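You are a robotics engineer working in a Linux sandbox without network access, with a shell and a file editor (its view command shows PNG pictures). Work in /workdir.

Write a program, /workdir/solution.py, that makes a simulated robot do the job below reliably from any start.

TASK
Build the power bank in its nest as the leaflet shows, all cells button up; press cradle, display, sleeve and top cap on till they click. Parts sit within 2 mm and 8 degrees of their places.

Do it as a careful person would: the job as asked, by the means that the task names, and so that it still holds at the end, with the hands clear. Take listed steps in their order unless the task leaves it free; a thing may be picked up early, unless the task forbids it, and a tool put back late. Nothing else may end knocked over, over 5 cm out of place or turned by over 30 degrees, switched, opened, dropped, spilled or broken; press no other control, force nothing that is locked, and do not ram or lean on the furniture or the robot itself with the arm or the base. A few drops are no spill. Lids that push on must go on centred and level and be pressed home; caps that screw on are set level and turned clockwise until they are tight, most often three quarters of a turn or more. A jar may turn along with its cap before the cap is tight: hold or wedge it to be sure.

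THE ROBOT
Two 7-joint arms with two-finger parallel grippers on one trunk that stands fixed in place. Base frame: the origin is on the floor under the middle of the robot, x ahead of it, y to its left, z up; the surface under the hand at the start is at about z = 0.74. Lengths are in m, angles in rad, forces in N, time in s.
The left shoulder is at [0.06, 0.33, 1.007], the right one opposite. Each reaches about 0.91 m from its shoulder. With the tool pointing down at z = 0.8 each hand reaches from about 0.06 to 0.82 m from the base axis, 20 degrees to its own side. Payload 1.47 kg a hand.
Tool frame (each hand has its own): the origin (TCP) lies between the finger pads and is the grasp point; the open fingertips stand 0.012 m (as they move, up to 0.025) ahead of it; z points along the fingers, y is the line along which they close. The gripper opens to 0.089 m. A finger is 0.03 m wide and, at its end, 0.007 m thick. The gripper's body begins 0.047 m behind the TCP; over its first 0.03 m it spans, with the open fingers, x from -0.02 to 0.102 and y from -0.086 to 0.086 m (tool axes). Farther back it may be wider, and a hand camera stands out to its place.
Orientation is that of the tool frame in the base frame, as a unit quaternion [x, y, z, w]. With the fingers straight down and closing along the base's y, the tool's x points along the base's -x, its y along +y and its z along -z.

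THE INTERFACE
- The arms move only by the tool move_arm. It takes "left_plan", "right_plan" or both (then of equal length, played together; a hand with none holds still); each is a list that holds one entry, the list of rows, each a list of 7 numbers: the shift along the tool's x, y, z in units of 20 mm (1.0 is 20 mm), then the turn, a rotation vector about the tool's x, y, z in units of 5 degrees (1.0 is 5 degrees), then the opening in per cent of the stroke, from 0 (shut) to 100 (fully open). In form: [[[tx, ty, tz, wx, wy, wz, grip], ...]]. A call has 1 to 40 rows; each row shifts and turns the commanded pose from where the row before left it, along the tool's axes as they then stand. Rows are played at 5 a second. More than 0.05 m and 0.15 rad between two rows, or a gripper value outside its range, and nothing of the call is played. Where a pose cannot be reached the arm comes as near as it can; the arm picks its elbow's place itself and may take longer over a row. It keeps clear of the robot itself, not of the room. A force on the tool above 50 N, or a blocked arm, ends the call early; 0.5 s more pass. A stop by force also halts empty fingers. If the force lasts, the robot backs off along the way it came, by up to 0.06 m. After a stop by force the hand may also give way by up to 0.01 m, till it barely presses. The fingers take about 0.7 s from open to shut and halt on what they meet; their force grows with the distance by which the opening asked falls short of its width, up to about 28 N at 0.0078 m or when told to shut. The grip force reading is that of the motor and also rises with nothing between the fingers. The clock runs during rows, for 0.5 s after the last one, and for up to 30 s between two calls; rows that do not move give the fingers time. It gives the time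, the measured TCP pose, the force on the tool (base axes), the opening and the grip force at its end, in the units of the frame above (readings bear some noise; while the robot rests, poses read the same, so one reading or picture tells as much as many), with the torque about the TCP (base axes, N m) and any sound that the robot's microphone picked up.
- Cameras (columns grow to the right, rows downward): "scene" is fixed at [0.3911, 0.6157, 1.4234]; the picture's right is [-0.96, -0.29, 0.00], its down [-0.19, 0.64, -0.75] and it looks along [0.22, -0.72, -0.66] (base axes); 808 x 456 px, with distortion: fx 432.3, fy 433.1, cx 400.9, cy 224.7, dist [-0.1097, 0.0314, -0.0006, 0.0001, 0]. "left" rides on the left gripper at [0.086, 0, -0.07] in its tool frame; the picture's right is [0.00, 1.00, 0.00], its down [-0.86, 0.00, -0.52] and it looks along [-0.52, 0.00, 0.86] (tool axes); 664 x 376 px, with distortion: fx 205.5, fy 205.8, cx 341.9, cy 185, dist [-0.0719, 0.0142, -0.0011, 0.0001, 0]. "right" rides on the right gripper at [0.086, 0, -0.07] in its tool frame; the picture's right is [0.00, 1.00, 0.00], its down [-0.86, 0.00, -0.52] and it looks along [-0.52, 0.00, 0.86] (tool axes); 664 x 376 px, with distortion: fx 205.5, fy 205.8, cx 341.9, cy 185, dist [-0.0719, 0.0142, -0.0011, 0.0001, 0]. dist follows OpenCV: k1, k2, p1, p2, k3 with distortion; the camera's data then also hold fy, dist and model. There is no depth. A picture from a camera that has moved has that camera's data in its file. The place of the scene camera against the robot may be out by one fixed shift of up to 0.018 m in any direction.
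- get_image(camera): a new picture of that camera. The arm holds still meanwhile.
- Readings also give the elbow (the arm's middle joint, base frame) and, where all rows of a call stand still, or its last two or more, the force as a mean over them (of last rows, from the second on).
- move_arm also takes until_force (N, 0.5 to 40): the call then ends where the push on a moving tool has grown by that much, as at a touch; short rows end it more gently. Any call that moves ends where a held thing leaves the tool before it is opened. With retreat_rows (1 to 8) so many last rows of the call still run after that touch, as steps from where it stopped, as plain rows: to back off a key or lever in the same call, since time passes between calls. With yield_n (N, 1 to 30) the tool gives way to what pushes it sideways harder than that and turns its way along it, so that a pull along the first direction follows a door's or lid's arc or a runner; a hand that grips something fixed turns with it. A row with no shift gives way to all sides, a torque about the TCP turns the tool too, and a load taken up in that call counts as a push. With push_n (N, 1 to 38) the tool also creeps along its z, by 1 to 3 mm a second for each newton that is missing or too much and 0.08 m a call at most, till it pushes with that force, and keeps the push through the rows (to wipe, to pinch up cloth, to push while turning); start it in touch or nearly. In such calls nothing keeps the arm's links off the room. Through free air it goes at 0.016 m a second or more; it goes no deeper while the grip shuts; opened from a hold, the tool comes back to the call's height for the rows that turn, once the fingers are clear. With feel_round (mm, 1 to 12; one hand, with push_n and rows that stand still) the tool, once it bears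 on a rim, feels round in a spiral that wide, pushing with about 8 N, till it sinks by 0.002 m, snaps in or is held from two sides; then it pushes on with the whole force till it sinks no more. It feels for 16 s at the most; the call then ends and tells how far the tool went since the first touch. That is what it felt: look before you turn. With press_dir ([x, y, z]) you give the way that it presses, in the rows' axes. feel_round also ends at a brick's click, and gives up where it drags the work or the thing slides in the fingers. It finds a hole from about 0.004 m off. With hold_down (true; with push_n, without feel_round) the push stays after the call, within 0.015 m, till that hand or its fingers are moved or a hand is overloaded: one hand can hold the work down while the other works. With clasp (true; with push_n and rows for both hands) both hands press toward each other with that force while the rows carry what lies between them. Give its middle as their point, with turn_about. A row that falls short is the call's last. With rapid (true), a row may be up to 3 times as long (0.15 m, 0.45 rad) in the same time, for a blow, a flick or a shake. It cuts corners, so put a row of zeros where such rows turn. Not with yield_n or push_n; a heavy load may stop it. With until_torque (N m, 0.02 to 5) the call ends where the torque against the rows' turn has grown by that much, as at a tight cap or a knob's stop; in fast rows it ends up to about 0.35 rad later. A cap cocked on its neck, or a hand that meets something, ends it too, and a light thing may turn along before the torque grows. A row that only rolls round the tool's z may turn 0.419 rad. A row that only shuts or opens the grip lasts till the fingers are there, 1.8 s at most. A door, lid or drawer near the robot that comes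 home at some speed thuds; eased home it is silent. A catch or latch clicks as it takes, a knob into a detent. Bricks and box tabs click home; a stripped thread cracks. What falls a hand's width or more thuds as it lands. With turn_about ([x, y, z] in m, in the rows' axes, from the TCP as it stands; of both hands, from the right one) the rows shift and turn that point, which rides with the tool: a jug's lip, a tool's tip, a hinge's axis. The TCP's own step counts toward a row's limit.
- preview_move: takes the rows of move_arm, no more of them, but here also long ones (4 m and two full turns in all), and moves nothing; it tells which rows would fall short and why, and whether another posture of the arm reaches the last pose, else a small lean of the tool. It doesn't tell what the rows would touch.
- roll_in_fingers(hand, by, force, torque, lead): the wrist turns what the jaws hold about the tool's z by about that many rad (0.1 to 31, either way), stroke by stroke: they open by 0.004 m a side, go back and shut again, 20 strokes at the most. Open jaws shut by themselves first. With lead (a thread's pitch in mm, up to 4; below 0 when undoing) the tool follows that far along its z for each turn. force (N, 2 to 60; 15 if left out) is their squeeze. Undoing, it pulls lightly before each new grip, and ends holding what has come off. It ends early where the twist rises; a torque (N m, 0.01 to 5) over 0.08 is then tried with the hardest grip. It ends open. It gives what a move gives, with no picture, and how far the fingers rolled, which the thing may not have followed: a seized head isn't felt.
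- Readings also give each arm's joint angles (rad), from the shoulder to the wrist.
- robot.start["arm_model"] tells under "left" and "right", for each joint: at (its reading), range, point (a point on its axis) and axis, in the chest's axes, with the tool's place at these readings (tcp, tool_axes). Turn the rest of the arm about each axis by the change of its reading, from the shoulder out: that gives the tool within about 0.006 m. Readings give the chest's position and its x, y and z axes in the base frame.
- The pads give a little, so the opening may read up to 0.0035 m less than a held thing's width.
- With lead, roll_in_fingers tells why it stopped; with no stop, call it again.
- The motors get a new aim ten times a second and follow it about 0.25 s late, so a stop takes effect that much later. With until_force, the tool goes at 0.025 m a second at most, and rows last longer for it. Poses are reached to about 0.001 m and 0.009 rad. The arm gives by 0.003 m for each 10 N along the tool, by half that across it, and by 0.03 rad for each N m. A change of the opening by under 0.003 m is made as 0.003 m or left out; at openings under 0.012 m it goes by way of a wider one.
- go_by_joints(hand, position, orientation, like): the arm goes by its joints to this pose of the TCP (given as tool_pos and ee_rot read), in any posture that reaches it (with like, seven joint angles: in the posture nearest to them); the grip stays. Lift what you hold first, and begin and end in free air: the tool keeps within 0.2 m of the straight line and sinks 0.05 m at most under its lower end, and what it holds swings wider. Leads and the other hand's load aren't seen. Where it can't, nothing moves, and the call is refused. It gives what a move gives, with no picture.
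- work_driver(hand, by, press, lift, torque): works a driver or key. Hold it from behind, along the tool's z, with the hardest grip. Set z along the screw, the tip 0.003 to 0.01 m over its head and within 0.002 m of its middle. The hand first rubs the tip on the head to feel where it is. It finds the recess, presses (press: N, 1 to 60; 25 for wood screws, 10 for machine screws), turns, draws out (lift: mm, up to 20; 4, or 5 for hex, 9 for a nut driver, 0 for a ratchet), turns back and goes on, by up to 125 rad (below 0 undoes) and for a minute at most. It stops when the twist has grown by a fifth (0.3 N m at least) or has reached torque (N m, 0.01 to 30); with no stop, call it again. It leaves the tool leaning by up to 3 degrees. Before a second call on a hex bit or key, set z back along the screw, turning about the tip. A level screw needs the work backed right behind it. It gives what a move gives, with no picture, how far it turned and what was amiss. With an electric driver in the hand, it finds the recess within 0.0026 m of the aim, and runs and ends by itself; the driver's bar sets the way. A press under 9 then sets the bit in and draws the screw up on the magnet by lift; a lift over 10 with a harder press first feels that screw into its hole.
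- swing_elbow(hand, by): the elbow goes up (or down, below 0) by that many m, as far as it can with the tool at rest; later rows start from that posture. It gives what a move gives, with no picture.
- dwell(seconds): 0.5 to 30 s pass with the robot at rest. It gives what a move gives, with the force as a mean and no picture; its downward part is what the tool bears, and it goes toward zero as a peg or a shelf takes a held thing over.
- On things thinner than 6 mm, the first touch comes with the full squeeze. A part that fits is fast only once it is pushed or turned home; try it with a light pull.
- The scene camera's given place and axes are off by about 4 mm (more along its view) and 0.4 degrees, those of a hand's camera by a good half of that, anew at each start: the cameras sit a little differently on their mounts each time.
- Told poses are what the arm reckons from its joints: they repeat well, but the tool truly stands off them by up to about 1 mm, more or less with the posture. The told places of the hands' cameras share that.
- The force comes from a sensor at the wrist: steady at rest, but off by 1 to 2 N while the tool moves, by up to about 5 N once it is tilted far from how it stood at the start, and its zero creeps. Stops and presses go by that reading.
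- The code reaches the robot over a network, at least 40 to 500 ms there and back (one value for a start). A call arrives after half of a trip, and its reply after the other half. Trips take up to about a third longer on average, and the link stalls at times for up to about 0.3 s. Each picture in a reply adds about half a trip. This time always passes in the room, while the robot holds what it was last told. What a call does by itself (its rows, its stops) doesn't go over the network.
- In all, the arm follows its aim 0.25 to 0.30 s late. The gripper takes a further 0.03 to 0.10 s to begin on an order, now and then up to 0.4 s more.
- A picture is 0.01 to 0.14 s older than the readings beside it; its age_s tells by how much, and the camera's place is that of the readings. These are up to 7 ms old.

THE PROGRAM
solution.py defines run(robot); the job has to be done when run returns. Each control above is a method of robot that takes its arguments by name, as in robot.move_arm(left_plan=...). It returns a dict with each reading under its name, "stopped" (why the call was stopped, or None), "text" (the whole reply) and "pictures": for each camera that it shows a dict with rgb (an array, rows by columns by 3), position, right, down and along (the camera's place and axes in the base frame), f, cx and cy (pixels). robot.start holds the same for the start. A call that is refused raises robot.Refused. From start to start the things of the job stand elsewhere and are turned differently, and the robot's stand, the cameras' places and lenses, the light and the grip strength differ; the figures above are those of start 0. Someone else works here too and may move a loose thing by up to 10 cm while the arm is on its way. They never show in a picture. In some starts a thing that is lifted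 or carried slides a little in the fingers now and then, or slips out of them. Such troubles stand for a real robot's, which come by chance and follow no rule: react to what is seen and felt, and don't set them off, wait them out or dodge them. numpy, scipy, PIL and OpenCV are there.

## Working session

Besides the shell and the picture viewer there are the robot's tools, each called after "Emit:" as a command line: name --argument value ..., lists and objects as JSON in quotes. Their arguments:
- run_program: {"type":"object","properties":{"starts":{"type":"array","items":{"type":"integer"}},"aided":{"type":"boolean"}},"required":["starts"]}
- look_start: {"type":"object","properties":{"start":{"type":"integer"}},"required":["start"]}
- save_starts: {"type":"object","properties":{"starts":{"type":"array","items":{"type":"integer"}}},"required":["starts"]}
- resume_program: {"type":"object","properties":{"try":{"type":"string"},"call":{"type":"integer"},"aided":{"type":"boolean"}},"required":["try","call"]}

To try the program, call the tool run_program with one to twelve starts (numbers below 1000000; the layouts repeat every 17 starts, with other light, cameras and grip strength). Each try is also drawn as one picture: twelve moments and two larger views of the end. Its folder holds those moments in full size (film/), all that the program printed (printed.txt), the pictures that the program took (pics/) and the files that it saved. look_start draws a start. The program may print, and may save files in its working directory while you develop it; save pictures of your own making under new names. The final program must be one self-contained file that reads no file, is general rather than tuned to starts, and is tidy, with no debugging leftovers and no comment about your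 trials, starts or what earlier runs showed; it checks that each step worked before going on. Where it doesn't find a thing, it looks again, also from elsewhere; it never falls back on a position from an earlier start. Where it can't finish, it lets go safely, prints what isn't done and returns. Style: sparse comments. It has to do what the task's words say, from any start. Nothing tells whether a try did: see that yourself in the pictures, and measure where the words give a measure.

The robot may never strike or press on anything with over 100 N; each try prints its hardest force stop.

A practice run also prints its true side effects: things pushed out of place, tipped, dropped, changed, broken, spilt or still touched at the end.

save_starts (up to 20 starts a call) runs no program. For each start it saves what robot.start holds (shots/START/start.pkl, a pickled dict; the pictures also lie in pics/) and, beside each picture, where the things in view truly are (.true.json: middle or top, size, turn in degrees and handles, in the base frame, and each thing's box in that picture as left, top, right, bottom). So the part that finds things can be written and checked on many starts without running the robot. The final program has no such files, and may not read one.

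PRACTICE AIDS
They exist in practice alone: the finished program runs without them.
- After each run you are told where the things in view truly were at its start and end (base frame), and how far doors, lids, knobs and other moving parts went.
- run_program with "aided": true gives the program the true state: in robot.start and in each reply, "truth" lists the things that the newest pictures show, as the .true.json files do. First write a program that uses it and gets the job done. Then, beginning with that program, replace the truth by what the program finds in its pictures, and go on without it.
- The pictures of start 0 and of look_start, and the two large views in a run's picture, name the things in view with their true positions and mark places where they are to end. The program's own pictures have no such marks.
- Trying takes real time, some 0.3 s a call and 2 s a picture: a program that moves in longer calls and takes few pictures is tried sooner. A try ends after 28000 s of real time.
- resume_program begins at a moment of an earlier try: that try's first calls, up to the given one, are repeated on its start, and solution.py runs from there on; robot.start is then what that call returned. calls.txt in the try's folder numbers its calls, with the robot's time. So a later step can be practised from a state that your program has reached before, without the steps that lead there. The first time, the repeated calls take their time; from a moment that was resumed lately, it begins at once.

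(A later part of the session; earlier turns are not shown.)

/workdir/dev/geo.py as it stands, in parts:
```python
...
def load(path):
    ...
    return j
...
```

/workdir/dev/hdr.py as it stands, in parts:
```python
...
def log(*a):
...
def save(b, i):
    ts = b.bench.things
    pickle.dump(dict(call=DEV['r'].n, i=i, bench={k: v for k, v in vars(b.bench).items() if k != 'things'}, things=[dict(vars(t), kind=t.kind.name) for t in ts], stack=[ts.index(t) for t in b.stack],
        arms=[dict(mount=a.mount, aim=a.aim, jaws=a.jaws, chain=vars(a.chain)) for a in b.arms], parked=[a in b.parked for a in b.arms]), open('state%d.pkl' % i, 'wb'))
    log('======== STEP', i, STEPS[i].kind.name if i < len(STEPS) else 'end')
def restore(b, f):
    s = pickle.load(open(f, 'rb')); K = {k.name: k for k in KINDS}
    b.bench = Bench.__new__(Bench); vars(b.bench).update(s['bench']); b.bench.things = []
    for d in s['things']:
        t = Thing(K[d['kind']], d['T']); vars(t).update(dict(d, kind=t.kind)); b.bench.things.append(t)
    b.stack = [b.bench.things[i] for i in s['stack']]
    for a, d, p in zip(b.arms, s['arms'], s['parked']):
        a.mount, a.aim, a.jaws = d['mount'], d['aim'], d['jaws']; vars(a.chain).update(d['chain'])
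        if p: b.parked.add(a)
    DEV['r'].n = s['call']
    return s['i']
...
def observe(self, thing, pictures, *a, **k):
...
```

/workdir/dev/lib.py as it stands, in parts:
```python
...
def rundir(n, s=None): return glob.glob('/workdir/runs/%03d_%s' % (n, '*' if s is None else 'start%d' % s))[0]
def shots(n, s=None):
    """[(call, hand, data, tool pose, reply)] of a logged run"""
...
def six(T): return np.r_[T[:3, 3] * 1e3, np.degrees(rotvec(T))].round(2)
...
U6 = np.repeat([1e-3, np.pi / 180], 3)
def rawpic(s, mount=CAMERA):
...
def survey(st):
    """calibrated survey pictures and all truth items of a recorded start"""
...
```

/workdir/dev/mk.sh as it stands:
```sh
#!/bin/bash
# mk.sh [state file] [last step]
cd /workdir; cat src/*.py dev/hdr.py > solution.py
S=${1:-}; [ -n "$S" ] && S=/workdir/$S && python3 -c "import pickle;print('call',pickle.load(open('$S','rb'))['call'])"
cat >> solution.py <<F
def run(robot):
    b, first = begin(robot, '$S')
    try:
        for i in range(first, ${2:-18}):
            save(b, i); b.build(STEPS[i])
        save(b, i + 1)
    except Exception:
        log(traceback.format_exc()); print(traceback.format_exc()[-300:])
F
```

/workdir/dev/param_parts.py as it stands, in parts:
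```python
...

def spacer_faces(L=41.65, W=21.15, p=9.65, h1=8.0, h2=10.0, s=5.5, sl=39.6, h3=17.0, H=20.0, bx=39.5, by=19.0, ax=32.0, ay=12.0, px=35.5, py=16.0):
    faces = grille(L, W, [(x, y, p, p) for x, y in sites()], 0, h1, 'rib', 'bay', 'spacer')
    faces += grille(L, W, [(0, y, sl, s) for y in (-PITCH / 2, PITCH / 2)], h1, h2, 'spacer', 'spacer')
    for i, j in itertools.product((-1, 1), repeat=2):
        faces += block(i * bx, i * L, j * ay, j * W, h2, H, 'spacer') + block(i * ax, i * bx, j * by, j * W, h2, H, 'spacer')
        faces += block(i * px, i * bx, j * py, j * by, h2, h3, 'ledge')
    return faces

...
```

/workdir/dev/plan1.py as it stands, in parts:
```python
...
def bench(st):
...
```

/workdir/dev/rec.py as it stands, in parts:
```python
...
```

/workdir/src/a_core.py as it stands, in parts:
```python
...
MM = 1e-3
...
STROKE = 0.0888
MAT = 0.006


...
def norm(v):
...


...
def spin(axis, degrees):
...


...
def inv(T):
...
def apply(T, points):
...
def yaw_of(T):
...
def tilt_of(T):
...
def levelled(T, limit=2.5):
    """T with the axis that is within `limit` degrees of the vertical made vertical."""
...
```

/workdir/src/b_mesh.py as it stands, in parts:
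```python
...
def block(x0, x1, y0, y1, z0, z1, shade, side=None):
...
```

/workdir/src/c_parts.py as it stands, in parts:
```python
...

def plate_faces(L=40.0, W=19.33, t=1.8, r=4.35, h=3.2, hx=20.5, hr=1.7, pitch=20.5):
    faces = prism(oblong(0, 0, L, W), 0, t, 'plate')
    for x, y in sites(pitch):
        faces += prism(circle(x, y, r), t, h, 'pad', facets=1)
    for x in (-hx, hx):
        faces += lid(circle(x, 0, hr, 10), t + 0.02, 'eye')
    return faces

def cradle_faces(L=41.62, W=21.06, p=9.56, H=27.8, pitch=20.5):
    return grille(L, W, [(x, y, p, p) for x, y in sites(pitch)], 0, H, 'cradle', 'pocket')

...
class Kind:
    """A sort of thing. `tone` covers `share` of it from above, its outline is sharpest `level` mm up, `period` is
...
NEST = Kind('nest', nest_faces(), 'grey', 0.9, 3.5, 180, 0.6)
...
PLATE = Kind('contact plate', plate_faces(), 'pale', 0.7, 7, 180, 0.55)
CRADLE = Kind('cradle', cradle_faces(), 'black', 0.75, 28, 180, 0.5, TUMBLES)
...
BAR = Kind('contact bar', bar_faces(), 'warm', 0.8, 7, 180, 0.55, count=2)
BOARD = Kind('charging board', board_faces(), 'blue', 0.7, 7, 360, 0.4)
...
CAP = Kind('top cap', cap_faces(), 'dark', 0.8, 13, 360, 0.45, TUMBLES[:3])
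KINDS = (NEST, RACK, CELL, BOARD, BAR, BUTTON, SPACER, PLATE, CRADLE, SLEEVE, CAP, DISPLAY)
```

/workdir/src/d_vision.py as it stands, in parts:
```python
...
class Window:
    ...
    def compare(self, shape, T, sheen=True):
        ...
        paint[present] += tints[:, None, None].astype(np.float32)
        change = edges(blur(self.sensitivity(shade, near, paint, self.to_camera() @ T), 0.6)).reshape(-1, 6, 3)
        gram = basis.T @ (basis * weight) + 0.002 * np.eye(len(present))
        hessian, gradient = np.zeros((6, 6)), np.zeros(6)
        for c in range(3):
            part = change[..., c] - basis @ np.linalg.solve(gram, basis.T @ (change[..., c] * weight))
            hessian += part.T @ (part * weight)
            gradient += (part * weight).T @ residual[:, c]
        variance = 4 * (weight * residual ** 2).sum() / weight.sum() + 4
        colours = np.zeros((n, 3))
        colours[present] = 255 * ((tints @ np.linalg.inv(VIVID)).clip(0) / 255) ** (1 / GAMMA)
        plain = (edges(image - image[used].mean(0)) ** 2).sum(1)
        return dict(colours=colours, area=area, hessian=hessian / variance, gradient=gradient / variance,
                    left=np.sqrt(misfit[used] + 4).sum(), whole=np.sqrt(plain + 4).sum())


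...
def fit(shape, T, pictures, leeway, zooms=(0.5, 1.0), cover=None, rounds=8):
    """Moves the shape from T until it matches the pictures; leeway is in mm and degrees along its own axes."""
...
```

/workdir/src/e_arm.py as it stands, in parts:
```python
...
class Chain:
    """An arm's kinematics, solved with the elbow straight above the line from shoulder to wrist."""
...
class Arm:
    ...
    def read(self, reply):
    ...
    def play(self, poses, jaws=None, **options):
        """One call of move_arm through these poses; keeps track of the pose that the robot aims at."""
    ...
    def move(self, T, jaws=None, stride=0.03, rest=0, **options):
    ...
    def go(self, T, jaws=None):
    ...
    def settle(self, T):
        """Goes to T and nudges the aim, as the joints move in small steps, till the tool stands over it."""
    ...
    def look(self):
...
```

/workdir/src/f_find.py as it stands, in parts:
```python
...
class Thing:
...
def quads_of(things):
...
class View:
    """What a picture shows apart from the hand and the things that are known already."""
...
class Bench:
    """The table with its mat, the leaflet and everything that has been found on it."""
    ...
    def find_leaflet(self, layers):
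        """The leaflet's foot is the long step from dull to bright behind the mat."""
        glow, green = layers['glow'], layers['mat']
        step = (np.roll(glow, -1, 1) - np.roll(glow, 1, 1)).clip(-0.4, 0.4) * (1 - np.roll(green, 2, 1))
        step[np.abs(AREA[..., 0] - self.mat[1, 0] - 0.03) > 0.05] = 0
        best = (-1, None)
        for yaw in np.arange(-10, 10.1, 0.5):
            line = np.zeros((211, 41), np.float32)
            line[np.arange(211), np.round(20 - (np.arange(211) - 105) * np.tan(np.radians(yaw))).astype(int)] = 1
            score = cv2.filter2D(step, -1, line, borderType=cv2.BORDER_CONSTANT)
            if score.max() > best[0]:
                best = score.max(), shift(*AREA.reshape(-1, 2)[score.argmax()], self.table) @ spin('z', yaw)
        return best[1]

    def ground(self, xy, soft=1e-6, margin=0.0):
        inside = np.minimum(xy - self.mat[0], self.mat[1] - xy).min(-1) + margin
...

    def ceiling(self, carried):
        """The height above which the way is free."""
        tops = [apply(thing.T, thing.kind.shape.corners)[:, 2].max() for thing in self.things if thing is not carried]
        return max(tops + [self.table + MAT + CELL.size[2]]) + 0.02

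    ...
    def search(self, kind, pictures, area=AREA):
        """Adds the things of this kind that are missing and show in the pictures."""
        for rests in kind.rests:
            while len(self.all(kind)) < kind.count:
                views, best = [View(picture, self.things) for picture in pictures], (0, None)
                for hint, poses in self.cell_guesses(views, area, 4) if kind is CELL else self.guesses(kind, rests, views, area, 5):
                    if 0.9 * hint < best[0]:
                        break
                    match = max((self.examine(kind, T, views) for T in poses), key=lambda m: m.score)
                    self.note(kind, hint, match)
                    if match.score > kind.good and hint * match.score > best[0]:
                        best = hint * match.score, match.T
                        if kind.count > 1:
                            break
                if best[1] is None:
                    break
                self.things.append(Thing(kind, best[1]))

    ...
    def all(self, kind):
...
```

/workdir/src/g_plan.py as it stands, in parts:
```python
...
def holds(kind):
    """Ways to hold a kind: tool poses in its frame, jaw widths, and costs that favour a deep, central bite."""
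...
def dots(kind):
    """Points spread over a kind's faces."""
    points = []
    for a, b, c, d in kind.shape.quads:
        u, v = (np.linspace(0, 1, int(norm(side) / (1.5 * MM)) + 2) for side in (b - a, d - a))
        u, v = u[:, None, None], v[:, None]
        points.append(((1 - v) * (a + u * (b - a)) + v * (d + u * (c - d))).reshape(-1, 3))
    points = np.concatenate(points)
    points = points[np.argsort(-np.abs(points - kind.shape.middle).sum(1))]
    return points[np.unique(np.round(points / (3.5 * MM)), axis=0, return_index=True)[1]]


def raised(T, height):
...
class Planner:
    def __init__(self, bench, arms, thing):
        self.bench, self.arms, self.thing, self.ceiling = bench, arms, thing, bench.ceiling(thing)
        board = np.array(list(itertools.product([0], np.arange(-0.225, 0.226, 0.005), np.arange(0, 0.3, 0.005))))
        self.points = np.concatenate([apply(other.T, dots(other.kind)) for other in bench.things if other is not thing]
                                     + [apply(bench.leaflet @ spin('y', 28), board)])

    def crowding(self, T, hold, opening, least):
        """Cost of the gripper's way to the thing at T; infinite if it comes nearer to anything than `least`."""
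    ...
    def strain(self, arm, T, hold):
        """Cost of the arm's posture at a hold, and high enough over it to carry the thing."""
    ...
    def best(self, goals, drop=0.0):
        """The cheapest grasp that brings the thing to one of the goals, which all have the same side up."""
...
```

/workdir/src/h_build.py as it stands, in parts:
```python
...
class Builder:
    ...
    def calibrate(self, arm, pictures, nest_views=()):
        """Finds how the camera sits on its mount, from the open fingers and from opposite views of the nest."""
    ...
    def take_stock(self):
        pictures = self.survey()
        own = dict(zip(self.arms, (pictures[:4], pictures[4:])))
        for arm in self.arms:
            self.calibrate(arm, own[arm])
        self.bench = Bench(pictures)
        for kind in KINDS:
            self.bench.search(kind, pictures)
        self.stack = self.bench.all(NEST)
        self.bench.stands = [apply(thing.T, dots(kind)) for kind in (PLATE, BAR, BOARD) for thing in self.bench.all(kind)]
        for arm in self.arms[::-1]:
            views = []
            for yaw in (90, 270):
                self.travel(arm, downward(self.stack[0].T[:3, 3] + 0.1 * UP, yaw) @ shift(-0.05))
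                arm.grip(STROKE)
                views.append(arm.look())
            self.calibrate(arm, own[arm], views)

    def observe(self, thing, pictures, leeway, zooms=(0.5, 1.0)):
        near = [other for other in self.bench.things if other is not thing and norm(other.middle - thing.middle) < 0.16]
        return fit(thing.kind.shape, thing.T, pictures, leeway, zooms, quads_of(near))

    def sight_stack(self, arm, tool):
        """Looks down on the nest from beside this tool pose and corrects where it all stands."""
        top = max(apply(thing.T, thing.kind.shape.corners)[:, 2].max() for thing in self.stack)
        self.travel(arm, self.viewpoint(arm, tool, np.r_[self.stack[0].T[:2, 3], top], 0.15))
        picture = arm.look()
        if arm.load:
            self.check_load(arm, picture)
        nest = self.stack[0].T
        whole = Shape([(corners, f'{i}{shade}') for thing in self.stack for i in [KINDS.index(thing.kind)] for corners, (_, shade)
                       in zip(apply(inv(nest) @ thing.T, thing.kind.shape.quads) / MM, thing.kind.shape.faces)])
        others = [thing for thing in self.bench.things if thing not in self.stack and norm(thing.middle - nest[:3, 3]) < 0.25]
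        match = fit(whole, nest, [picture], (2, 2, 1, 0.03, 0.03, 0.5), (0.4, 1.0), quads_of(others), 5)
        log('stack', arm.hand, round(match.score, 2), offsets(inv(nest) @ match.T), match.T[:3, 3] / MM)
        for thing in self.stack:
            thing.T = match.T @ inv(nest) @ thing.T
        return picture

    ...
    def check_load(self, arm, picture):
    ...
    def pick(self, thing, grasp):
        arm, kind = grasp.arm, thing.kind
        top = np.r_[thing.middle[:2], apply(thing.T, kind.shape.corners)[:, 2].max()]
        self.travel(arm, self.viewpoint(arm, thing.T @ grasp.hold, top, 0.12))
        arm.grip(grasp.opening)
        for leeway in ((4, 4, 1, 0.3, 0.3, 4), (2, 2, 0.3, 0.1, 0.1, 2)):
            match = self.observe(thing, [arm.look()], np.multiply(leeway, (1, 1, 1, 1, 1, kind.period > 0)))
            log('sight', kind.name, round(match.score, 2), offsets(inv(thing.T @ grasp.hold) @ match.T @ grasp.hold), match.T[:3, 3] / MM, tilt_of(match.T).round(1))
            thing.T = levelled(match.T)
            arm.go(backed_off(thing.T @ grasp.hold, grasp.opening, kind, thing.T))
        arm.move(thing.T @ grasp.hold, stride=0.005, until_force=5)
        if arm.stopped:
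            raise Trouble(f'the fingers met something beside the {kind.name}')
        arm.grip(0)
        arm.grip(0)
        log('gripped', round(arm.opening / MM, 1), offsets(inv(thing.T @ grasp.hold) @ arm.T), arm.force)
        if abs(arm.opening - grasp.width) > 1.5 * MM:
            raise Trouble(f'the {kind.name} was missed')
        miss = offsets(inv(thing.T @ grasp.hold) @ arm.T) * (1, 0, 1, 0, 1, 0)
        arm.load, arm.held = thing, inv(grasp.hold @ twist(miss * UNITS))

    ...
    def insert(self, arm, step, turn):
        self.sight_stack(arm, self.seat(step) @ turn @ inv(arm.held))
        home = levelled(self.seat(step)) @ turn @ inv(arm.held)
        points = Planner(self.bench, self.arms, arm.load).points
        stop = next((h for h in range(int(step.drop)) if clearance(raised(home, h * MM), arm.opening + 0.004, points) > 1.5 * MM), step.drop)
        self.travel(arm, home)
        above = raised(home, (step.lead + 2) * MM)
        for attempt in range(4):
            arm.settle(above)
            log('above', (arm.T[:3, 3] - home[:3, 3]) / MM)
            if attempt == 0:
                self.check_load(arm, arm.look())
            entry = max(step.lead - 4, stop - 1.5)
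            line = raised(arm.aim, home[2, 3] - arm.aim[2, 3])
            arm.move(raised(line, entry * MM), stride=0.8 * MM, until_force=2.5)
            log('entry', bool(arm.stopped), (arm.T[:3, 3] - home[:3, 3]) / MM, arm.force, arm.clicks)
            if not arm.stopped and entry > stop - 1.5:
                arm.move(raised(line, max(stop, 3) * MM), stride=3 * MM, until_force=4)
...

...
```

```bash
cd /workdir; cat dev/lib.py dev/plan1.py dev/det.py; ls runs runs/008_start2; cat runs/008_start2/dev.txt
```

```text
import glob, json, sys, time, pickle, os
os.environ.setdefault('OPENBLAS_NUM_THREADS', '1')
for _f in sorted(glob.glob('/workdir/src/*.py')): exec(compile(open(_f).read(), _f, 'exec'))
np.set_printoptions(precision=3, suppress=True, linewidth=220)
cv2.setNumThreads(1)
from rec import read
def told(p):
    U, _, Vt = np.linalg.svd(np.array([p['right'], p['down'], p['along']]).T)
    return pose(p['position'], U @ Vt)
def rundir(n, s=None): return glob.glob('/workdir/runs/%03d_%s' % (n, '*' if s is None else 'start%d' % s))[0]
def shots(n, s=None):
    """[(call, hand, data, tool pose, reply)] of a logged run"""
    d = rundir(n, s); L = read(d); fs = [f for f in sorted(glob.glob(d + '/pics/*.png'), key=lambda f: int(os.path.basename(f).split('_')[0]))]
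    k = sum(1 for x in L if x[1] == 'get_image'); fs = fs[len(fs) - k:]
    out = []; last = L[0][3]
    for c, name, kw, r in L:
        if 'left_tool_pos' in r: last = r
        if name == 'get_image':
            h = kw['camera']; p = dict(r['pictures'][h]); p['file'] = fs[len(out)]; p['rgb'] = cv2.imread(p['file'])[:, :, ::-1]
            out.append((c, h, p, pose(last[h + '_tool_pos'], Rotation.from_quat(last[h + '_ee_rot']).as_matrix()) if h != 'scene' else None, last))
    return out
def six(T): return np.r_[T[:3, 3] * 1e3, np.degrees(rotvec(T))].round(2)
def overlay(pic, shape, T, size=390, gamma=0.7, margin=6, lines=True):
    w = Window(pic, shape, T, 1.0, margin); z = size / max(w.width, w.height)
    w = Window(pic, shape, T, z, int(margin * z))
    im = (255 * (w.image.clip(0, 255) / 255) ** (gamma / GAMMA)).astype(np.uint8)
    idx, _ = rasterize(apply(w.to_camera() @ T, shape.quads), w.focal, w.cx - .5, w.cy - .5, w.width, w.height)
    g = np.r_[shape.group, -1][idx]; e = np.zeros(g.shape, bool); e[:, :-1] |= g[:, 1:] != g[:, :-1]; e[:-1] |= g[1:] != g[:-1]
    if lines: im[e] = 0.4 * im[e] + 0.6 * np.array([255, 0, 255])
    out = np.zeros((size, size, 3), np.uint8); im = im[:size, :size]; out[:im.shape[0], :im.shape[1]] = im
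    return out
def sheet(ims, f='/tmp/a.png', cols=4):
    ims = list(ims)
    while len(ims) % cols: ims.append(ims[0] * 0)
    cv2.imwrite(f, np.vstack([np.hstack(ims[i:i + cols]) for i in range(0, len(ims), cols)])[:, :, ::-1])
def tune(fn, obs, names, iters=6, leeway=(3, 3, 3, 3, 3, 3), fixed={}):
    """fit the dimensions of fn jointly with one pose per picture"""
    import inspect
    P = {k: v.default for k, v in inspect.signature(fn).parameters.items()}; P.update(fixed)
    obs = [[p, T, T] for p, T in obs]
    for it in range(iters):
        sh = Shape(fn(**P)); n = len(sh.shades)
        alts = [[Shape(fn(**{**P, k: P[k] + s * 0.2})) for s in (-1, 1)] for k in names]
        H = np.eye(len(names)) * 3.0; g = np.zeros(len(names)); sc = []
        for o in obs:
            m = fit(sh, o[1], [o[0]], leeway, zooms=(0.5, 1.0) if it == 0 else (1.0,)); o[1] = T = m.T; sc.append(m.score)
            w = Window(o[0], sh, T); r = w.compare(sh, T, False)
            share = w.coverage(w.render(sh, T)[0], n + 2); body = share[..., :n].sum(2) > .5
            around = (w.valid & ~grow(body, 2)).astype(np.float32)[..., None] + 1e-4
            ground = blur(w.image * around, 2.) / blur(around, 2.); used = w.valid & grow(body, 5); gate = used[..., None].astype(np.float32)
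            gain = ((blur(w.image.mean(2), 1.5)[used, None].clip(0) + 1.5) / 255) ** (1 / GAMMA - 1) / GAMMA
            def res(s, T):
                a = blur(w.coverage(w.render(s, T)[0], n + 2), .6); d = (w.image - a[..., :n] @ (255 * (r['colours'] / 255) ** GAMMA) - a[..., n:n + 1] * ground) * gate
                return ((blur(d, .6) - .85 * blur(d, 2.5))[used] * gain).ravel()
            r0 = res(sh, T); wt = 1 / (1 + r0 ** 2 / (9 * np.median(r0 ** 2) + 30))
            J = [(res(b, T) - res(a, T)) / 0.4 for a, b in alts]
            for i in range(6):
                d = np.eye(6)[i] * (0.2e-3 if i < 3 else np.radians(.4))
                J.append((res(sh, T @ twist(d)) - res(sh, T @ twist(-d))) / (0.4 if i < 3 else .8))
            J = np.array(J).T; v = 4 * (wt * r0 ** 2).mean(); A = J.T @ (J * wt[:, None]) / v; b = J.T @ (wt * r0) / v; k = len(names)
            Ai = np.linalg.inv(A[k:, k:] + np.diag(1 / np.maximum(leeway, 1e-4) ** 2))
            H += A[:k, :k] - A[:k, k:] @ Ai @ A[k:, :k]; g += b[:k] - A[:k, k:] @ Ai @ b[k:]
        d = (-1.3 * np.linalg.solve(H, g)).clip(-.7, .7)
        for k, x in zip(names, d): P[k] = round(float(P[k] + x), 3)
    print(fn.__name__, 'score', np.round(sc, 2), 'last step', np.abs(d).max().round(2), '\n  ', ', '.join('%s=%.2f(%.2f)' % (k, P[k], s) for k, s in zip(names, np.sqrt(np.diag(np.linalg.inv(H))))))
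    return Shape(fn(**P)), obs
def zoomed(im, size=390, gm=.6):
    z = size / max(im.shape[:2]); im = (255 * (cv2.resize(np.ascontiguousarray(im).astype(np.uint8), None, fx=z, fy=z, interpolation=cv2.INTER_CUBIC) / 255.) ** gm).astype(np.uint8)[:size, :size]
    o = np.zeros((size, size, 3), np.uint8); o[:im.shape[0], :im.shape[1]] = im; return o
if os.path.exists('/tmp/a.png'): os.remove('/tmp/a.png')
U6 = np.repeat([1e-3, np.pi / 180], 3)
def rawpic(s, mount=CAMERA):
    C = told(s[2]); tool = pose(s[3][:3, 3], C[:3, :3] @ CAMERA[:3, :3].T)
    return Picture(s[2], tool, mount, s[4][s[1] + '_opening'])
def log6(T): return np.r_[T[:3, 3], rotvec(T)]
def fingercal(ss):
    out = []
    for s in ss:
        p = rawpic(s); p.hand = apply(p.tool, Shape(linkage_faces(p.opening / MM)).quads)
        m = fit(Shape(finger_faces(p.opening / MM)), p.tool, [p], (4, 4, 4, .02, .02, .2)); out.append(log6(inv(m.T) @ p.tool))
    return twist(np.median(out, 0)) @ CAMERA
def survey(st):
    """calibrated survey pictures and all truth items of a recorded start"""
    n = 6 if st < 9 else 7; S = shots(n, st); f = '/tmp/mount%d.pkl' % st
    if not os.path.exists(f): pickle.dump({h: fingercal([s for s in S if s[1] == h][:4:3]) for h in ('left', 'right')}, open(f, 'wb'))
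    M = pickle.load(open(f, 'rb')); truth = []
    for c, name, kw, r in read(rundir(n, st)):
        for t in r.get('truth', []):
            if not any(u['name'] == t['name'] and norm(np.subtract(u['centre'], t['centre'])) < 0.008 for u in truth): truth.append(t)
    return [rawpic(s, M[h]) for h in M for s in [s for s in S if s[1] == h][:4]], truth
import sys; sys.path.insert(0,'/workdir/dev')
from lib import *
KN={k.name:k for k in KINDS}
def bench(st):
    b=Bench.__new__(Bench); b.mat,b.leaflet,th=pickle.load(open('/workdir/dev/bench%d.pkl'%st,'rb')); b.things=[Thing(KN[n],T) for n,T in th]; b.table=b.things[0].T[2,3]-MAT; b.stands=[]
    if st in(0,4,8): b.leaflet=shift(*b.things[0].T[:2,3],.74)@shift(.194)
    return b
class A:
    def __init__(s,h): s.hand=h; s.side=1 if h=='left' else -1; s.chain=Chain(pickle.load(open('/workdir/shots/0/start.pkl','rb')),h)
arms=[A('left'),A('right')]
steps=[(PLATE,0,0,0,2.5),(CRADLE,0,0,1.8,0)]+[(CELL,x,y,3.2,15) for x,y in sites()]+[(SPACER,0,0,60.2,0),(BAR,0,10.25,68.2,0),(BAR,0,-10.25,68.2,0),(BOARD,0,0,76.7,0),(DISPLAY,6,0,78.4,0),(BUTTON,28.7,0,78.4,0),(SLEEVE,0,0,0,0),(CAP,0,0,78.1,0)]
if __name__=='__main__':
  for st in map(int,sys.argv[1:]):
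    b=bench(st); N=b.things[0].T; done=[]; out=[]; t0=time.time()
    for k,x,y,z,drop in steps:
        seat=N@shift(x*MM,y*MM,(z+9.8)*MM); goals=[seat@spin('z',a) for a in range(0,360,k.period or 45)]
        th=min([t for t in b.all(k) if t not in done],key=lambda t:norm(t.T[:3,3]-N[:3,3])+tilt_of(t.T))
        for rep in range(2):
            t1=time.time(); P=Planner(b,arms,th); g=P.best(goals,drop*MM); tag=''
            if not g: g=P.best(P.free_places(np.eye(4))); tag='STAGE'
            if not g: out.append(k.name+' NONE'); break
            out.append('%s%s:%s%.1f/%d(%.0fs)'%(tag,k.name.split()[-1],g.arm.hand[0],g.cost,180-tilt_of(th.T@g.hold),time.time()-t1)); th.T=g.goal
            if not tag: break
        th.T=seat; done.append(th)
    print(st,'%.0fs'%(time.time()-t0),' '.join(out))
import sys; sys.path.insert(0,'/workdir/dev')
from lib import *
NM={'contact plate':PLATE,'lithium cell':CELL,'cell spacer':SPACER,'contact bar':BAR,'charging board':BOARD,'power button cap':BUTTON,'cell cradle':CRADLE,'charge display':DISPLAY,'metal sleeve':SLEEVE,'top cap':CAP}
for st in map(int,sys.argv[1:]):
    ps,tr=survey(st); t0=time.time(); b=Bench(ps); notes={}
    b.note=lambda k,h,m: notes.setdefault(k.name,[]).append((h,m))
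    for k in KINDS: b.search(k,ps)
    N=b.all(NEST)[0].T[:3,3]
    print('== start',st,'%.0fs'%(time.time()-t0),'nest',N,'mat',(b.mat-N[:2]).ravel(),'leaf',b.leaflet[:2,3]-N[:2],yaw_of(b.leaflet).round(1),'MISSING',[k.name for k in KINDS if len(b.all(k))<k.count])
    print('  ',' '.join(k.split()[-1]+':'+','.join('%s%d/%d'%('*' if any(t.T is m.T for t in b.things) else '',h*100,m.score*100) for h,m in v) for k,v in notes.items()))
    for t in tr:
        k=NM[t['name']]; c=b.all(k)
        if not c: continue
        th=min(c,key=lambda x:norm(x.middle-t['centre'])); d=(th.middle-t['centre'])/MM; dy=wrap(yaw_of(th.T)-t['yaw'],k.period) if k.period else 0; dt=tilt_of(th.T)-t['tilt']
        if norm(d)>2.5 or abs(dy)>3 or abs(dt)>6: print('   OFF',k.name,t['centre'],d.round(1),round(dy,1),round(dt,1))
    pickle.dump((b.mat,b.leaflet,[(t.kind.name,t.T) for t in b.things]),open('/workdir/dev/bench%d.pkl'%st,'wb'))
    if os.environ.get('SHOW'):
        ims=[]
        for k in os.environ['SHOW'].split(','):
            for h,m in notes[k][-4:]:
                ims+=[overlay(p,m.shape,m.T,size=250,margin=14) for p in sorted(ps,key=lambda p:norm(p.frame[:3,3]-m.T[:3,3]))[:3]]
        sheet(ims,cols=6)
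runs:
002_start1
003_start2
004_start2
005_start2
006_start0
006_start1
006_start2
006_start3
006_start4
006_start5
006_start6
006_start7
006_start8
007_start10
007_start11
007_start12
007_start13
007_start14
007_start15
007_start16
007_start9
008_start2

runs/008_start2:
calls.txt
dev.txt
film
film.png
log.pkl
obs.pkl
pics
printed.txt
solution.py
state0.pkl
state1.pkl
  26     2 calibrate left [-1.21  0.16  4.83 -0.    0.11  0.07] [ 0.02 -0.   -0.08  0.   -0.86 -0.19] []
  26     3 calibrate right [-1.02  1.7   1.21 -0.03  0.02  0.03] [ 0.01 -0.01 -0.02  0.1  -0.17 -0.07] []
  32    30 calibrate right [-1.08  1.69  1.22  0.   -0.05  0.02] [-0.48 -0.07 -0.02  0.4  -0.42 -0.19  0.31 -0.11  0.1  -0.15  0.89  0.03] [array([-0.45,  0.19, -0.22,  0.87,  0.22, -0.1 ]), array([-0.03,  0.03, -0.12,  0.74,  0.42, -0.07])]
  39    32 calibrate left [-1.21  0.17  4.84 -0.    0.28  0.11] [-0.12  0.17 -0.08 -0.28 -0.51  0.09  0.09  0.32  0.05 -1.    1.45  0.01] [array([ 0.27,  0.59, -0.57,  1.05, -0.24, -0.1 ]), array([-0.25,  0.74, -0.51,  0.65,  0.67, -0.08])]
  39    32 ======== STEP 0 contact plate
  39    32 grasp left 1.3 [-0.    0.   22.63] 0
  42    32 sight contact plate 0.72 [-0.76  0.02  1.12  0.15  0.79  0.11] [494.44 145.77 751.53] 0.8
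  44    33 sight contact plate 0.71 [-0.13 -0.64 -0.55 -0.02  0.11  0.03] [495.07 145.85 752.08] 0.1
  48    33 gripped 38.4 [ 0.05 -0.43 -0.4  -0.16  0.    0.11] [-0.1 -0.3  0. ]
  51    33 in hand contact plate 0.58 [ 0.32  0.19 -0.42  0.72  0.13  0.28] 38.4
  51    33 stack left 0.83 [-1.13  0.56 -0.36  0.24 -0.04 -0.15] [569.73  14.29 745.3 ]
  58    33 above [-0.37 -1.09  6.37]
  59    33 in hand contact plate 0.56 [ 0.25  0.22 -0.31  0.69 -0.08  0.21] 38.4
  60    33 entry True [-0.37 -0.39  2.67] [ 0.  -0.1  0.2] 0
  61    33 in hand contact plate 0.55 [ 0.27  0.21 -0.35  0.7  -0.06  0.2 ] 38.4
  67    34 stack left 0.66 [ 0.48  1.33 -0.31  0.02 -0.09 -0.01] [568.41  14.77 744.98]
  67    34 inspect contact plate 0.46 [-1.88  0.23  3.93 -0.27  0.37 -0.37]
  67    34 ======== STEP 1 cradle
  67    34 Traceback (most recent call last):
  File "solution.py", line 1337, in run
    save(b, i); b.build(STEPS[i])
                ~~~~~~~^^^^^^^^^^
  File "solution.py", line 1287, in build
    self.pick(thing, grasp)
    ~~~~~~~~~^^^^^^^^^^^^^^
  File "solution.py", line 1189, in pick
    arm, kind = grasp.arm, thing.kind
                ^^^^^^^^^
AttributeError: 'NoneType' object has no attribute 'arm'
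```

```bash
cd /workdir; cat dev/rec.py; cat > dev/obs.py <<'E'
import sys; sys.path.insert(0,'/workdir/dev')
from lib import *
KN={k.name:k for k in KINDS}
def observations(n,s=None):
    """[(record, picture)] of a logged run"""
    d=rundir(n,s); S={x[0]:x for x in shots(n,s)}; out=[]
    with open(d+'/obs.pkl','rb') as f:
        while True:
            try: o=pickle.load(f)
            except EOFError: break
            if o['call'] in S and o['who']!='calibrate':
                x=S[o['call']]; o['hand']=x[1]; o['shot']=x; out.append(o)
    return out
def pic(o): return rawpic(o['shot'],o['mounts'][o['hand']])
def cover(o): return quads_of([Thing(KN[n],T) for n,T in o['others'] if norm(T[:3,3]-o['T'][:3,3])<0.16])
E
cat > /tmp/t.py <<'E'
import sys; sys.path.insert(0,'/workdir/dev')
from obs import *
for o in observations(8):
    p=pic(o); m=fit(KN[o['kind']].shape,o['T'],[p],(5,5,5,3,3,3),(1.0,),cover(o))
    print(o['call'],o['who'],round(m.score,2),six(m.T),np.sqrt(np.diag(np.linalg.inv(m.results[0]['hessian'])))/U6)
ps,tr=survey(2); b=Bench(ps)
def note(k,h,m):
    if m.score>k.good: print(k.name,round(m.score,2),six(m.T),np.sqrt(np.diag(np.linalg.inv(sum(r['hessian'] for r in m.results)+np.eye(6))))/U6)
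b.note=note
for k in KINDS: b.search(k,ps)
E
python3 /tmp/t.py; head -50 runs/008_start2/calls.txt | tail -16 | cut -c1-150
```

```text
import pickle, numpy as np
class Rec:
    """dev wrapper: logs every call and reply (without pixels)"""
    def __init__(s, robot):
        s._r = robot; s.start = robot.start; s.Refused = robot.Refused; s.n = 0
        s.f = open('log.pkl', 'wb'); s._log('start', {}, robot.start)
    def _log(s, name, kw, r):
        d = {k: v for k, v in r.items() if k != 'pictures'}
        d['pictures'] = {c: {k: v for k, v in p.items() if k != 'rgb'} for c, p in r.get('pictures', {}).items()}
        pickle.dump((s.n, name, kw, d), s.f); s.f.flush()
    def __getattr__(s, name):
        def f(**kw):
            r = getattr(s._r, name)(**kw); s.n += 1; s._log(name, kw, r); return r
        return f
def read(d):
    out = []
    with open(d + '/log.pkl', 'rb') as f:
        while True:
            try: out.append(pickle.load(f))
            except EOFError: return out
42 pick 0.72 [494.44 145.78 751.6   -0.82   0.73  89.96] [0.016 0.012 0.068 0.306 0.131 0.029]
44 pick 0.71 [495.06 145.83 752.06  -0.12   0.16  89.95] [0.038 0.013 0.049 0.108 0.055 0.031]
51 check_load 0.58 [569.24  68.63 832.46  -0.91  -1.22  89.6 ] [0.091 0.026 0.1   0.162 0.084 0.054]
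59 check_load 0.56 [569.35  13.01 761.75  -0.47  -0.8   89.63] [0.145 0.03  0.157 0.186 0.135 0.064]
61 check_load 0.55 [569.36  13.68 758.08  -0.45  -0.74  89.64] [0.147 0.031 0.159 0.187 0.138 0.065]
67 inspect 0.46 [568.08  12.74 759.28  -0.66   1.24  89.58] [0.107 0.041 0.5   0.681 0.724 0.095]
nest 0.82 [569.75  15.53 745.82  -0.62  -0.66  90.04] [0.011 0.011 0.022 0.048 0.024 0.01 ]
rack 0.73 [ 673.23 -147.84  743.25    0.49    0.36   89.99] [0.013 0.018 0.022 0.042 0.026 0.012]
cell 0.68 [ 565.15 -142.32  745.11   -0.3    -0.57  -29.98] [0.087 0.089 0.045 0.086 0.086 1.381]
cell 0.71 [578.45 -97.83 745.11   0.21  -0.04  -0.  ] [0.115 0.133 0.051 0.123 0.108 1.294]
cell 0.66 [651.49  22.55 744.68   0.28  -0.31   0.  ] [0.141 0.187 0.044 0.168 0.128 1.777]
cell 0.74 [637.91 -24.43 745.     0.26  -0.36   0.  ] [0.108 0.155 0.039 0.141 0.102 1.402]
cell 0.68 [692.33 -17.23 744.97   0.41  -0.37   0.  ] [0.139 0.228 0.044 0.204 0.126 1.503]
cell 0.75 [ 654.96 -304.21  745.18   -0.36    0.28    0.  ] [0.183 0.257 0.064 0.232 0.171 1.418]
cell 0.78 [ 698.55 -238.22  745.37    0.61   -0.27   -0.  ] [0.23  0.343 0.061 0.303 0.206 1.442]
cell 0.62 [737.24  32.91 744.68  -0.46   1.38  -0.  ] [0.1   0.233 0.059 0.209 0.101 1.486]
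charging board 0.48 [599.92 270.77 752.3   -1.03   0.18 -90.08] [0.107 0.088 0.12  0.372 0.195 0.151]
contact bar 0.81 [528.85 270.16 753.13  -0.12   0.54  90.03] [0.037 0.016 0.055 0.546 0.102 0.034]
contact bar 0.81 [483.87 270.17 753.33  -1.45  -0.8   89.93] [0.041 0.021 0.074 0.615 0.136 0.044]
button 0.72 [699.16 188.48 744.48   0.01  -1.1   60.  ] [0.179 0.179 0.092 1.062 1.077 4.116]
spacer 0.76 [681.1  112.24 744.81  -0.07   0.03   9.19] [0.026 0.02  0.025 0.077 0.053 0.033]
contact plate 0.75 [493.86 145.3  752.66  -0.1   -0.01  90.13] [0.024 0.021 0.056 0.174 0.09  0.044]
cradle 0.69 [568.75 145.29 745.04   0.46   0.08  89.97] [0.032 0.022 0.034 0.059 0.067 0.028]
sleeve 0.72 [ 421.09 -193.39  767.39   82.1    44.46   46.63] [0.039 0.057 0.028 0.051 0.028 0.044]
top cap 0.73 [342.75  67.9  739.06  -0.8    0.81   1.84] [0.046 0.034 0.044 0.133 0.068 0.056]
display 0.53 [554.16 346.67 745.21  -2.46   0.91 123.75] [0.142 0.167 0.154 1.096 0.738 0.528]
display 0.61 [ 789.32 -100.96  740.09   -0.06   -0.9    90.53] [0.245 0.112 0.284 1.545 1.56  0.352]
display 0.63 [ 789.14 -149.3   740.87   -0.45   -1.08   90.13] [0.217 0.1   0.291 1.313 2.04  0.33 ]
display 0.65 [ 413.15 -214.81  740.22    0.57    0.39   53.17] [120.328  40.246  93.436   9.793  11.628   4.893]
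35 91.0 s move_arm
36 91.3 s get_image
37 96.2 s go_by_joints
38 97.4 s move_arm
39 97.8 s get_image
40 105.0 s go_by_joints
41 106.8 s move_arm
42 107.0 s get_image
43 108.7 s move_arm
44 109.0 s get_image
45 110.3 s move_arm
46 111.8 s move_arm
47 113.9 s move_arm
48 115.1 s move_arm
49 116.6 s move_arm
50 118.2 s move_arm
```

```bash
cd /workdir; cat > dev/st.py <<'E'
import sys; sys.path.insert(0,'/workdir/dev')
from obs import *
class A:
    def __init__(s,h): s.hand=h; s.side=1 if h=='left' else -1; s.chain=Chain(pickle.load(open('/workdir/shots/0/start.pkl','rb')),h)
arms=[A('left'),A('right')]
def state(n,s,i):
    d=pickle.load(open(rundir(n,s)+'/state%d.pkl'%i,'rb')); b=Bench.__new__(Bench); vars(b).update(d['bench']); b.things=[]
    for x in d['things']:
        t=Thing(KN[x['kind']],x['T']); vars(t).update(dict(x,kind=t.kind)); b.things.append(t)
    return b,[b.things[k] for k in d['stack']]
E
cat > /tmp/t.py <<'E'
import sys; sys.path.insert(0,'/workdir/dev')
from st import *
b,stack=state(8,2,1)
for t in b.things: print(t.kind.name,six(t.T))
print(b.mat,six(b.leaflet))
th=b.all(CRADLE)[0]; P=Planner(b,arms,th); poses,w,c=holds(CRADLE)
for i in np.argsort(c+ (1+poses[:,2,2])*10)[:4]:
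    print(six(poses[i]),c[i],[P.strain(a,th.T,poses[i]) for a in arms],P.crowding(th.T,poses[i],w[i]+.011,1.5e-3))
E
python3 /tmp/t.py
```

```text
nest [568.41  14.77 744.98   0.06  -0.55  89.94]
rack [ 673.52 -147.55  743.48   -0.17    0.55   90.12]
cell [ 564.78 -142.04  745.13   -0.4    -0.17    0.  ]
cell [577.71 -97.92 744.09  -0.31   0.15  -0.  ]
cell [652.21  22.9  745.04   0.56  -0.36   0.  ]
cell [637.79 -24.02 745.24   0.55   0.35 -60.04]
cell [692.26 -17.59 745.15   0.07  -0.2   -0.  ]
cell [ 655.57 -303.81  745.01   -0.15   -0.11   -0.  ]
cell [737.85  33.84 744.88   0.43   0.74  -0.  ]
cell [ 698.67 -238.73  744.78   -0.03   -0.17    0.  ]
charging board [599.58 270.46 750.73  -0.76   0.21 -90.4 ]
contact bar [529.26 270.22 753.07   0.89   1.47  89.93]
contact bar [484.27 270.15 753.36  -1.38  -1.17  90.01]
button [699.71 188.53 744.97  -0.24  -0.54  90.  ]
spacer [681.67 112.23 745.19  -0.16  -0.06   9.17]
contact plate [568.12  12.83 754.77   0.06  -0.55  89.57]
cradle [ 795.85 -130.66  738.43    5.98    3.53   90.74]
sleeve [ 421.36 -193.74  766.81   81.54   44.51   46.53]
top cap [342.9   68.   739.06  -1.38   0.47   1.68]
display [554.42 346.83 744.94  -2.61   0.43 123.75]
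[[ 0.442 -0.322]
 [ 0.738  0.352]] [768.   14.  740.    0.    0.    0.5]
[ -0.     0.    39.72 180.     0.     0.  ] 3.160660681791546e-33 [inf, inf] inf
[ -0.     0.    39.72   0.   180.     0.  ] 3.160660681791546e-33 [inf, inf] inf
[ -4.     0.    39.72   0.   180.     0.  ] 0.1111111111111111 [inf, inf] inf
[ -4.     0.    39.72 180.     0.     0.  ] 0.1111111111111111 [inf, inf] inf
```

```bash
cd /workdir; python3 - <<'E'
import re
def sub(f,a,b,n=1):
    s=open(f).read(); assert a in s,(f,a); open(f,'w').write(s.replace(a,b,n))
sub('src/d_vision.py',"variance = 4 * (weight * residual ** 2).sum() / weight.sum() + 4","variance = 100 * ((weight * residual ** 2).sum() / weight.sum() + 1)")
c='src/c_parts.py'
sub(c,"L=40.0, W=19.33","L=39.65, W=19.15")
sub(c,"L=41.62, W=21.06, p=9.56","L=41.65, W=21.15, p=9.6")
sub(c,"KINDS = (","LEAFLET = Kind('leaflet', [(apply(spin('y', 28), corners), shade) for corners, shade in block(0, 2, -225, 225, 0, 300, 'page')],\n               'pale', 1, 0, 360, 1)\nKINDS = (")
f='src/f_find.py'
sub(f,"        return best[1]\n\n    def ground","        return Thing(LEAFLET, best[1])\n\n    def ground")
sub(f,"[View(picture, self.things) for picture in pictures]","[View(picture, self.things + [self.leaflet]) for picture in pictures]")
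sub(f,"    def ceiling(self","""    def settled(self, kind, T):
        \"\"\"T made level and put on the ground, if it nearly is.\"\"\"
        level = levelled(T)
        corners = apply(level, kind.shape.corners)
        gap = corners[:, 2].min() - self.ground(apply(level, kind.shape.middle)[:2])
        gap -= STAND * (kind in (PLATE, BAR, BOARD) and gap > STAND / 2)
        return raised(level, -gap) if np.abs(level[2, :3]).max() > 0.999999 and abs(gap) < 3.5 * MM else T

    def ceiling(self""")
sub('src/a_core.py',"MAT = 0.006\n","MAT, STAND = 0.006, 0.008\n")
g='src/g_plan.py'
sub(g,"""        board = np.array(list(itertools.product([0], np.arange(-0.225, 0.226, 0.005), np.arange(0, 0.3, 0.005))))
        self.points = np.concatenate([apply(other.T, dots(other.kind)) for other in bench.things if other is not thing]
                                     + [apply(bench.leaflet @ spin('y', 28), board)])
""","""        self.points = np.concatenate([apply(other.T, dots(other.kind))
                                      for other in bench.things + [bench.leaflet] if other is not thing])
""")
sub(g,"int(norm(side) / (1.5 * MM)) + 2)","min(int(norm(side) / (1.5 * MM)) + 2, 90))")
h='src/h_build.py'
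sub(h,"        self.stack = self.bench.all(NEST)\n","""        self.stack = self.bench.all(NEST)
        nest, = self.stack
        nest.T = levelled(nest.T @ spin('z', 180 * (nest.T[1, 0] > 0)))
""")
sub(h,"            self.calibrate(arm, own[arm], views)\n","""            self.calibrate(arm, own[arm], views)
            nest.T = self.observe(nest, views, (3, 3, 3, 0, 0, 1)).T
            log('nest', nest.T[:3, 3] / MM, yaw_of(nest.T))
        self.bench.table = nest.T[2, 3] - MAT
        for thing in self.bench.things:
            thing.T = self.bench.settled(thing.kind, thing.T)
            log(thing.kind.name, thing.T[:3, 3] / MM, yaw_of(thing.T).round(1), tilt_of(thing.T).round(1))
""")
sub(h,"(2, 2, 1, 0.03, 0.03, 0.5)","(2, 2, 0.2, 0, 0, 0.5)")
sub(h,"((4, 4, 1, 0.3, 0.3, 4), (2, 2, 0.3, 0.1, 0.1, 2))","((4, 4, 0.1, 0, 0, 4), (2, 2, 0.05, 0, 0, 2))")
s=open(h).read()
a=s.index("        for attempt in range(4):\n            arm.settle(above)"); b=s.index("        self.check_load(arm, arm.look())\n        thing = arm.load")
s=s[:a]+'''        arm.go(above)
        log('above', (arm.T[:3, 3] - home[:3, 3]) / MM)
        self.check_load(arm, arm.look())
        entry = max(step.lead - 4, stop - 1.5)
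        arm.move(raised(home, entry * MM), stride=0.8 * MM, until_force=2.5)
        log('entry', bool(arm.stopped), (arm.T[:3, 3] - home[:3, 3]) / MM, arm.force, arm.clicks)
        if arm.stopped:
            arm.play([arm.aim] * 2, push_n=6, feel_round=2, press_dir=(-arm.aim[2, :3]).tolist())
            log('feel', arm.stopped, (arm.T[:3, 3] - home[:3, 3]) / MM, arm.force, arm.clicks)
        elif entry > stop - 1.5:
            arm.move(raised(home, min(entry, max(stop, 3)) * MM), stride=3 * MM, until_force=4)
            if not arm.stopped and stop < 3:
                arm.move(raised(home, -3 * MM), stride=0.8 * MM, until_force=2.5)
            log('down', stop, bool(arm.stopped), (arm.T[:3, 3] - home[:3, 3]) / MM, arm.force, arm.clicks)
'''+s[b:]
open(h,'w').write(s)
E
cat >> dev/hdr.py <<'E'
E
cat > dev/sub.py <<'E'
def sub(f,a,b,n=1):
    f='/workdir/'+f if '/' in f else __import__('glob').glob('/workdir/src/'+f+'_*.py')[0]
    s=open(f).read(); assert a in s,(f,a); open(f,'w').write(s.replace(a,b,n))
def between(f,a,b,new):
    f='/workdir/'+f if '/' in f else __import__('glob').glob('/workdir/src/'+f+'_*.py')[0]
    s=open(f).read(); i=s.index(a); j=s.index(b,i) if b else len(s); open(f,'w').write(s[:i]+new+s[j:])
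E
dev/mk.sh "" 4
```

```text
(no output)
```

Emit:
run_program --starts '[2]' --aided true

```text
start 2: the program ran to its end; ended at 92 s after 39 calls; force stops 0; side effects: none; picture: runs/009_start2/film.png
truly, at the start (base frame, m): contact plate middle [0.495, 0.145, 0.755], turned -90.0 degrees; lithium cell middle [0.692, -0.018, 0.778], turned 59.0 degrees; lithium cell middle [0.638, -0.025, 0.778], turned -165.0 degrees; lithium cell middle [0.739, 0.033, 0.778], turned 79.0 degrees; lithium cell middle [0.655, -0.304, 0.778], turned 73.0 degrees; lithium cell middle [0.652, 0.022, 0.778], turned -6.0 degrees; lithium cell middle [0.578, -0.098, 0.778], turned -131.0 degrees; lithium cell middle [0.564, -0.142, 0.778], turned -80.0 degrees; lithium cell middle [0.698, -0.239, 0.778], turned -132.0 degrees; cell spacer middle [0.682, 0.112, 0.756], turned -171.0 degrees; contact bar middle [0.485, 0.27, 0.758], turned -90.0 degrees; contact bar middle [0.53, 0.27, 0.758], turned -90.0 degrees; charging board middle [0.6, 0.27, 0.76], turned -90.0 degrees; power button cap middle [0.7, 0.188, 0.751], turned -147.0 degrees; cell cradle middle [0.57, 0.145, 0.76], turned -90.0 degrees; charge display middle [0.555, 0.347, 0.751], turned -56.0 degrees
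truly, at the end (base frame, m): contact plate middle [0.495, 0.145, 0.755], turned -90.0 degrees; lithium cell middle [0.692, -0.018, 0.778], turned 59.0 degrees; lithium cell middle [0.638, -0.025, 0.778], turned -165.0 degrees; lithium cell middle [0.739, 0.033, 0.778], turned 79.0 degrees; lithium cell middle [0.655, -0.304, 0.778], turned 73.0 degrees; lithium cell middle [0.652, 0.022, 0.778], turned -6.0 degrees; lithium cell middle [0.578, -0.098, 0.778], turned -131.0 degrees; lithium cell middle [0.564, -0.142, 0.778], turned -80.0 degrees; lithium cell middle [0.698, -0.239, 0.778], turned -132.0 degrees; cell spacer middle [0.682, 0.112, 0.756], turned -171.0 degrees; contact bar middle [0.485, 0.27, 0.758], turned -90.0 degrees; contact bar middle [0.53, 0.27, 0.758], turned -90.0 degrees; charging board middle [0.6, 0.27, 0.76], turned -90.0 degrees; power button cap middle [0.7, 0.188, 0.751], turned -147.0 degrees; cell cradle middle [0.57, 0.145, 0.76], turned -90.0 degrees; charge display middle [0.555, 0.347, 0.751], turned -56.0 degrees
pen('state%d.pkl' % i, 'wb'))
        ^^^^^^^^^^^^^^^^^^^^^^^^^^^^^^^^^^^^^^^^^^^^^^^^^^^^^^^^^^^^^^^^^^^^^^^^^^^^^^^^^^^^^^^^^^^^^^^^^^^^^^^^^^^^^^^^^^^^^^^^^^^^^^^^^^^^^^^^^^^^^^^^^^^^^^^^^^^^^^^^
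_pickle.PicklingError: Can't pickle <class '<run_path>.Thing'>: import of module '<run_path>' failed
```

```bash
cd /workdir; cat runs/009_start2/dev.txt | cut -c1-120 | tail -22; python3 - <<'E'
import sys; sys.path.insert(0,'dev'); from sub import *
sub('dev/hdr.py',"bench={k: v for k, v in vars(b.bench).items() if k != 'things'}","bench={k: v.T if k == 'leaflet' else v for k, v in vars(b.bench).items() if k != 'things'}")
sub('dev/hdr.py',"b.bench.things = []","b.bench.things = []; b.bench.leaflet = Thing(LEAFLET, b.bench.leaflet)")
sub('dev/st.py',"b.things=[]","b.things=[]; b.leaflet=Thing(LEAFLET,b.leaflet)")
E
dev/mk.sh "" 4
```

```text
  39    28 cell [ 698.4  -238.97  745.23] -0.0 0.0
  39    28 charging board [599.21 270.63 753.23] -90.2 0.0
  39    28 contact bar [529.03 270.25 753.23] 90.0 0.0
  39    28 contact bar [484.04 270.18 753.23] 90.0 0.0
  39    28 button [699.71 188.29 745.23] 90.0 0.0
  39    28 spacer [681.64 112.2  745.23] 9.1 0.0
  39    28 contact plate [494.2  145.41 753.23] 90.2 0.0
  39    28 cradle [569.01 145.39 745.23] 90.1 0.0
  39    28 sleeve [ 421.23 -194.03  768.63] 58.6 90.0
  39    28 top cap [342.6   68.05 739.1 ] 1.7 0.7
  39    28 display [554.12 346.71 745.23] 124.0 0.0
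  39    28 Traceback (most recent call last):
  File "solution.py", line 1352, in run
    save(b, i); b.build(STEPS[i])
    ~~~~^^^^^^
  File "solution.py", line 1323, in save
    pickle.dump(dict(call=DEV['r'].n, i=i, bench={k: v for k, v in vars(b.bench).items() if k != 'things'}, things=[dict
    ~~~~~~~~~~~^^^^^^^^^^^^^^^^^^^^^^^^^^^^^^^^^^^^^^^^^^^^^^^^^^^^^^^^^^^^^^^^^^^^^^^^^^^^^^^^^^^^^^^^^^^^^^^^^^^^^^^^^
        arms=[dict(mount=a.mount, aim=a.aim, jaws=a.jaws, chain=vars(a.chain)) for a in b.arms], parked=[a in b.parked f
        ^^^^^^^^^^^^^^^^^^^^^^^^^^^^^^^^^^^^^^^^^^^^^^^^^^^^^^^^^^^^^^^^^^^^^^^^^^^^^^^^^^^^^^^^^^^^^^^^^^^^^^^^^^^^^^^^
_pickle.PicklingError: Can't pickle <class '<run_path>.Thing'>: import of module '<run_path>' failed
```

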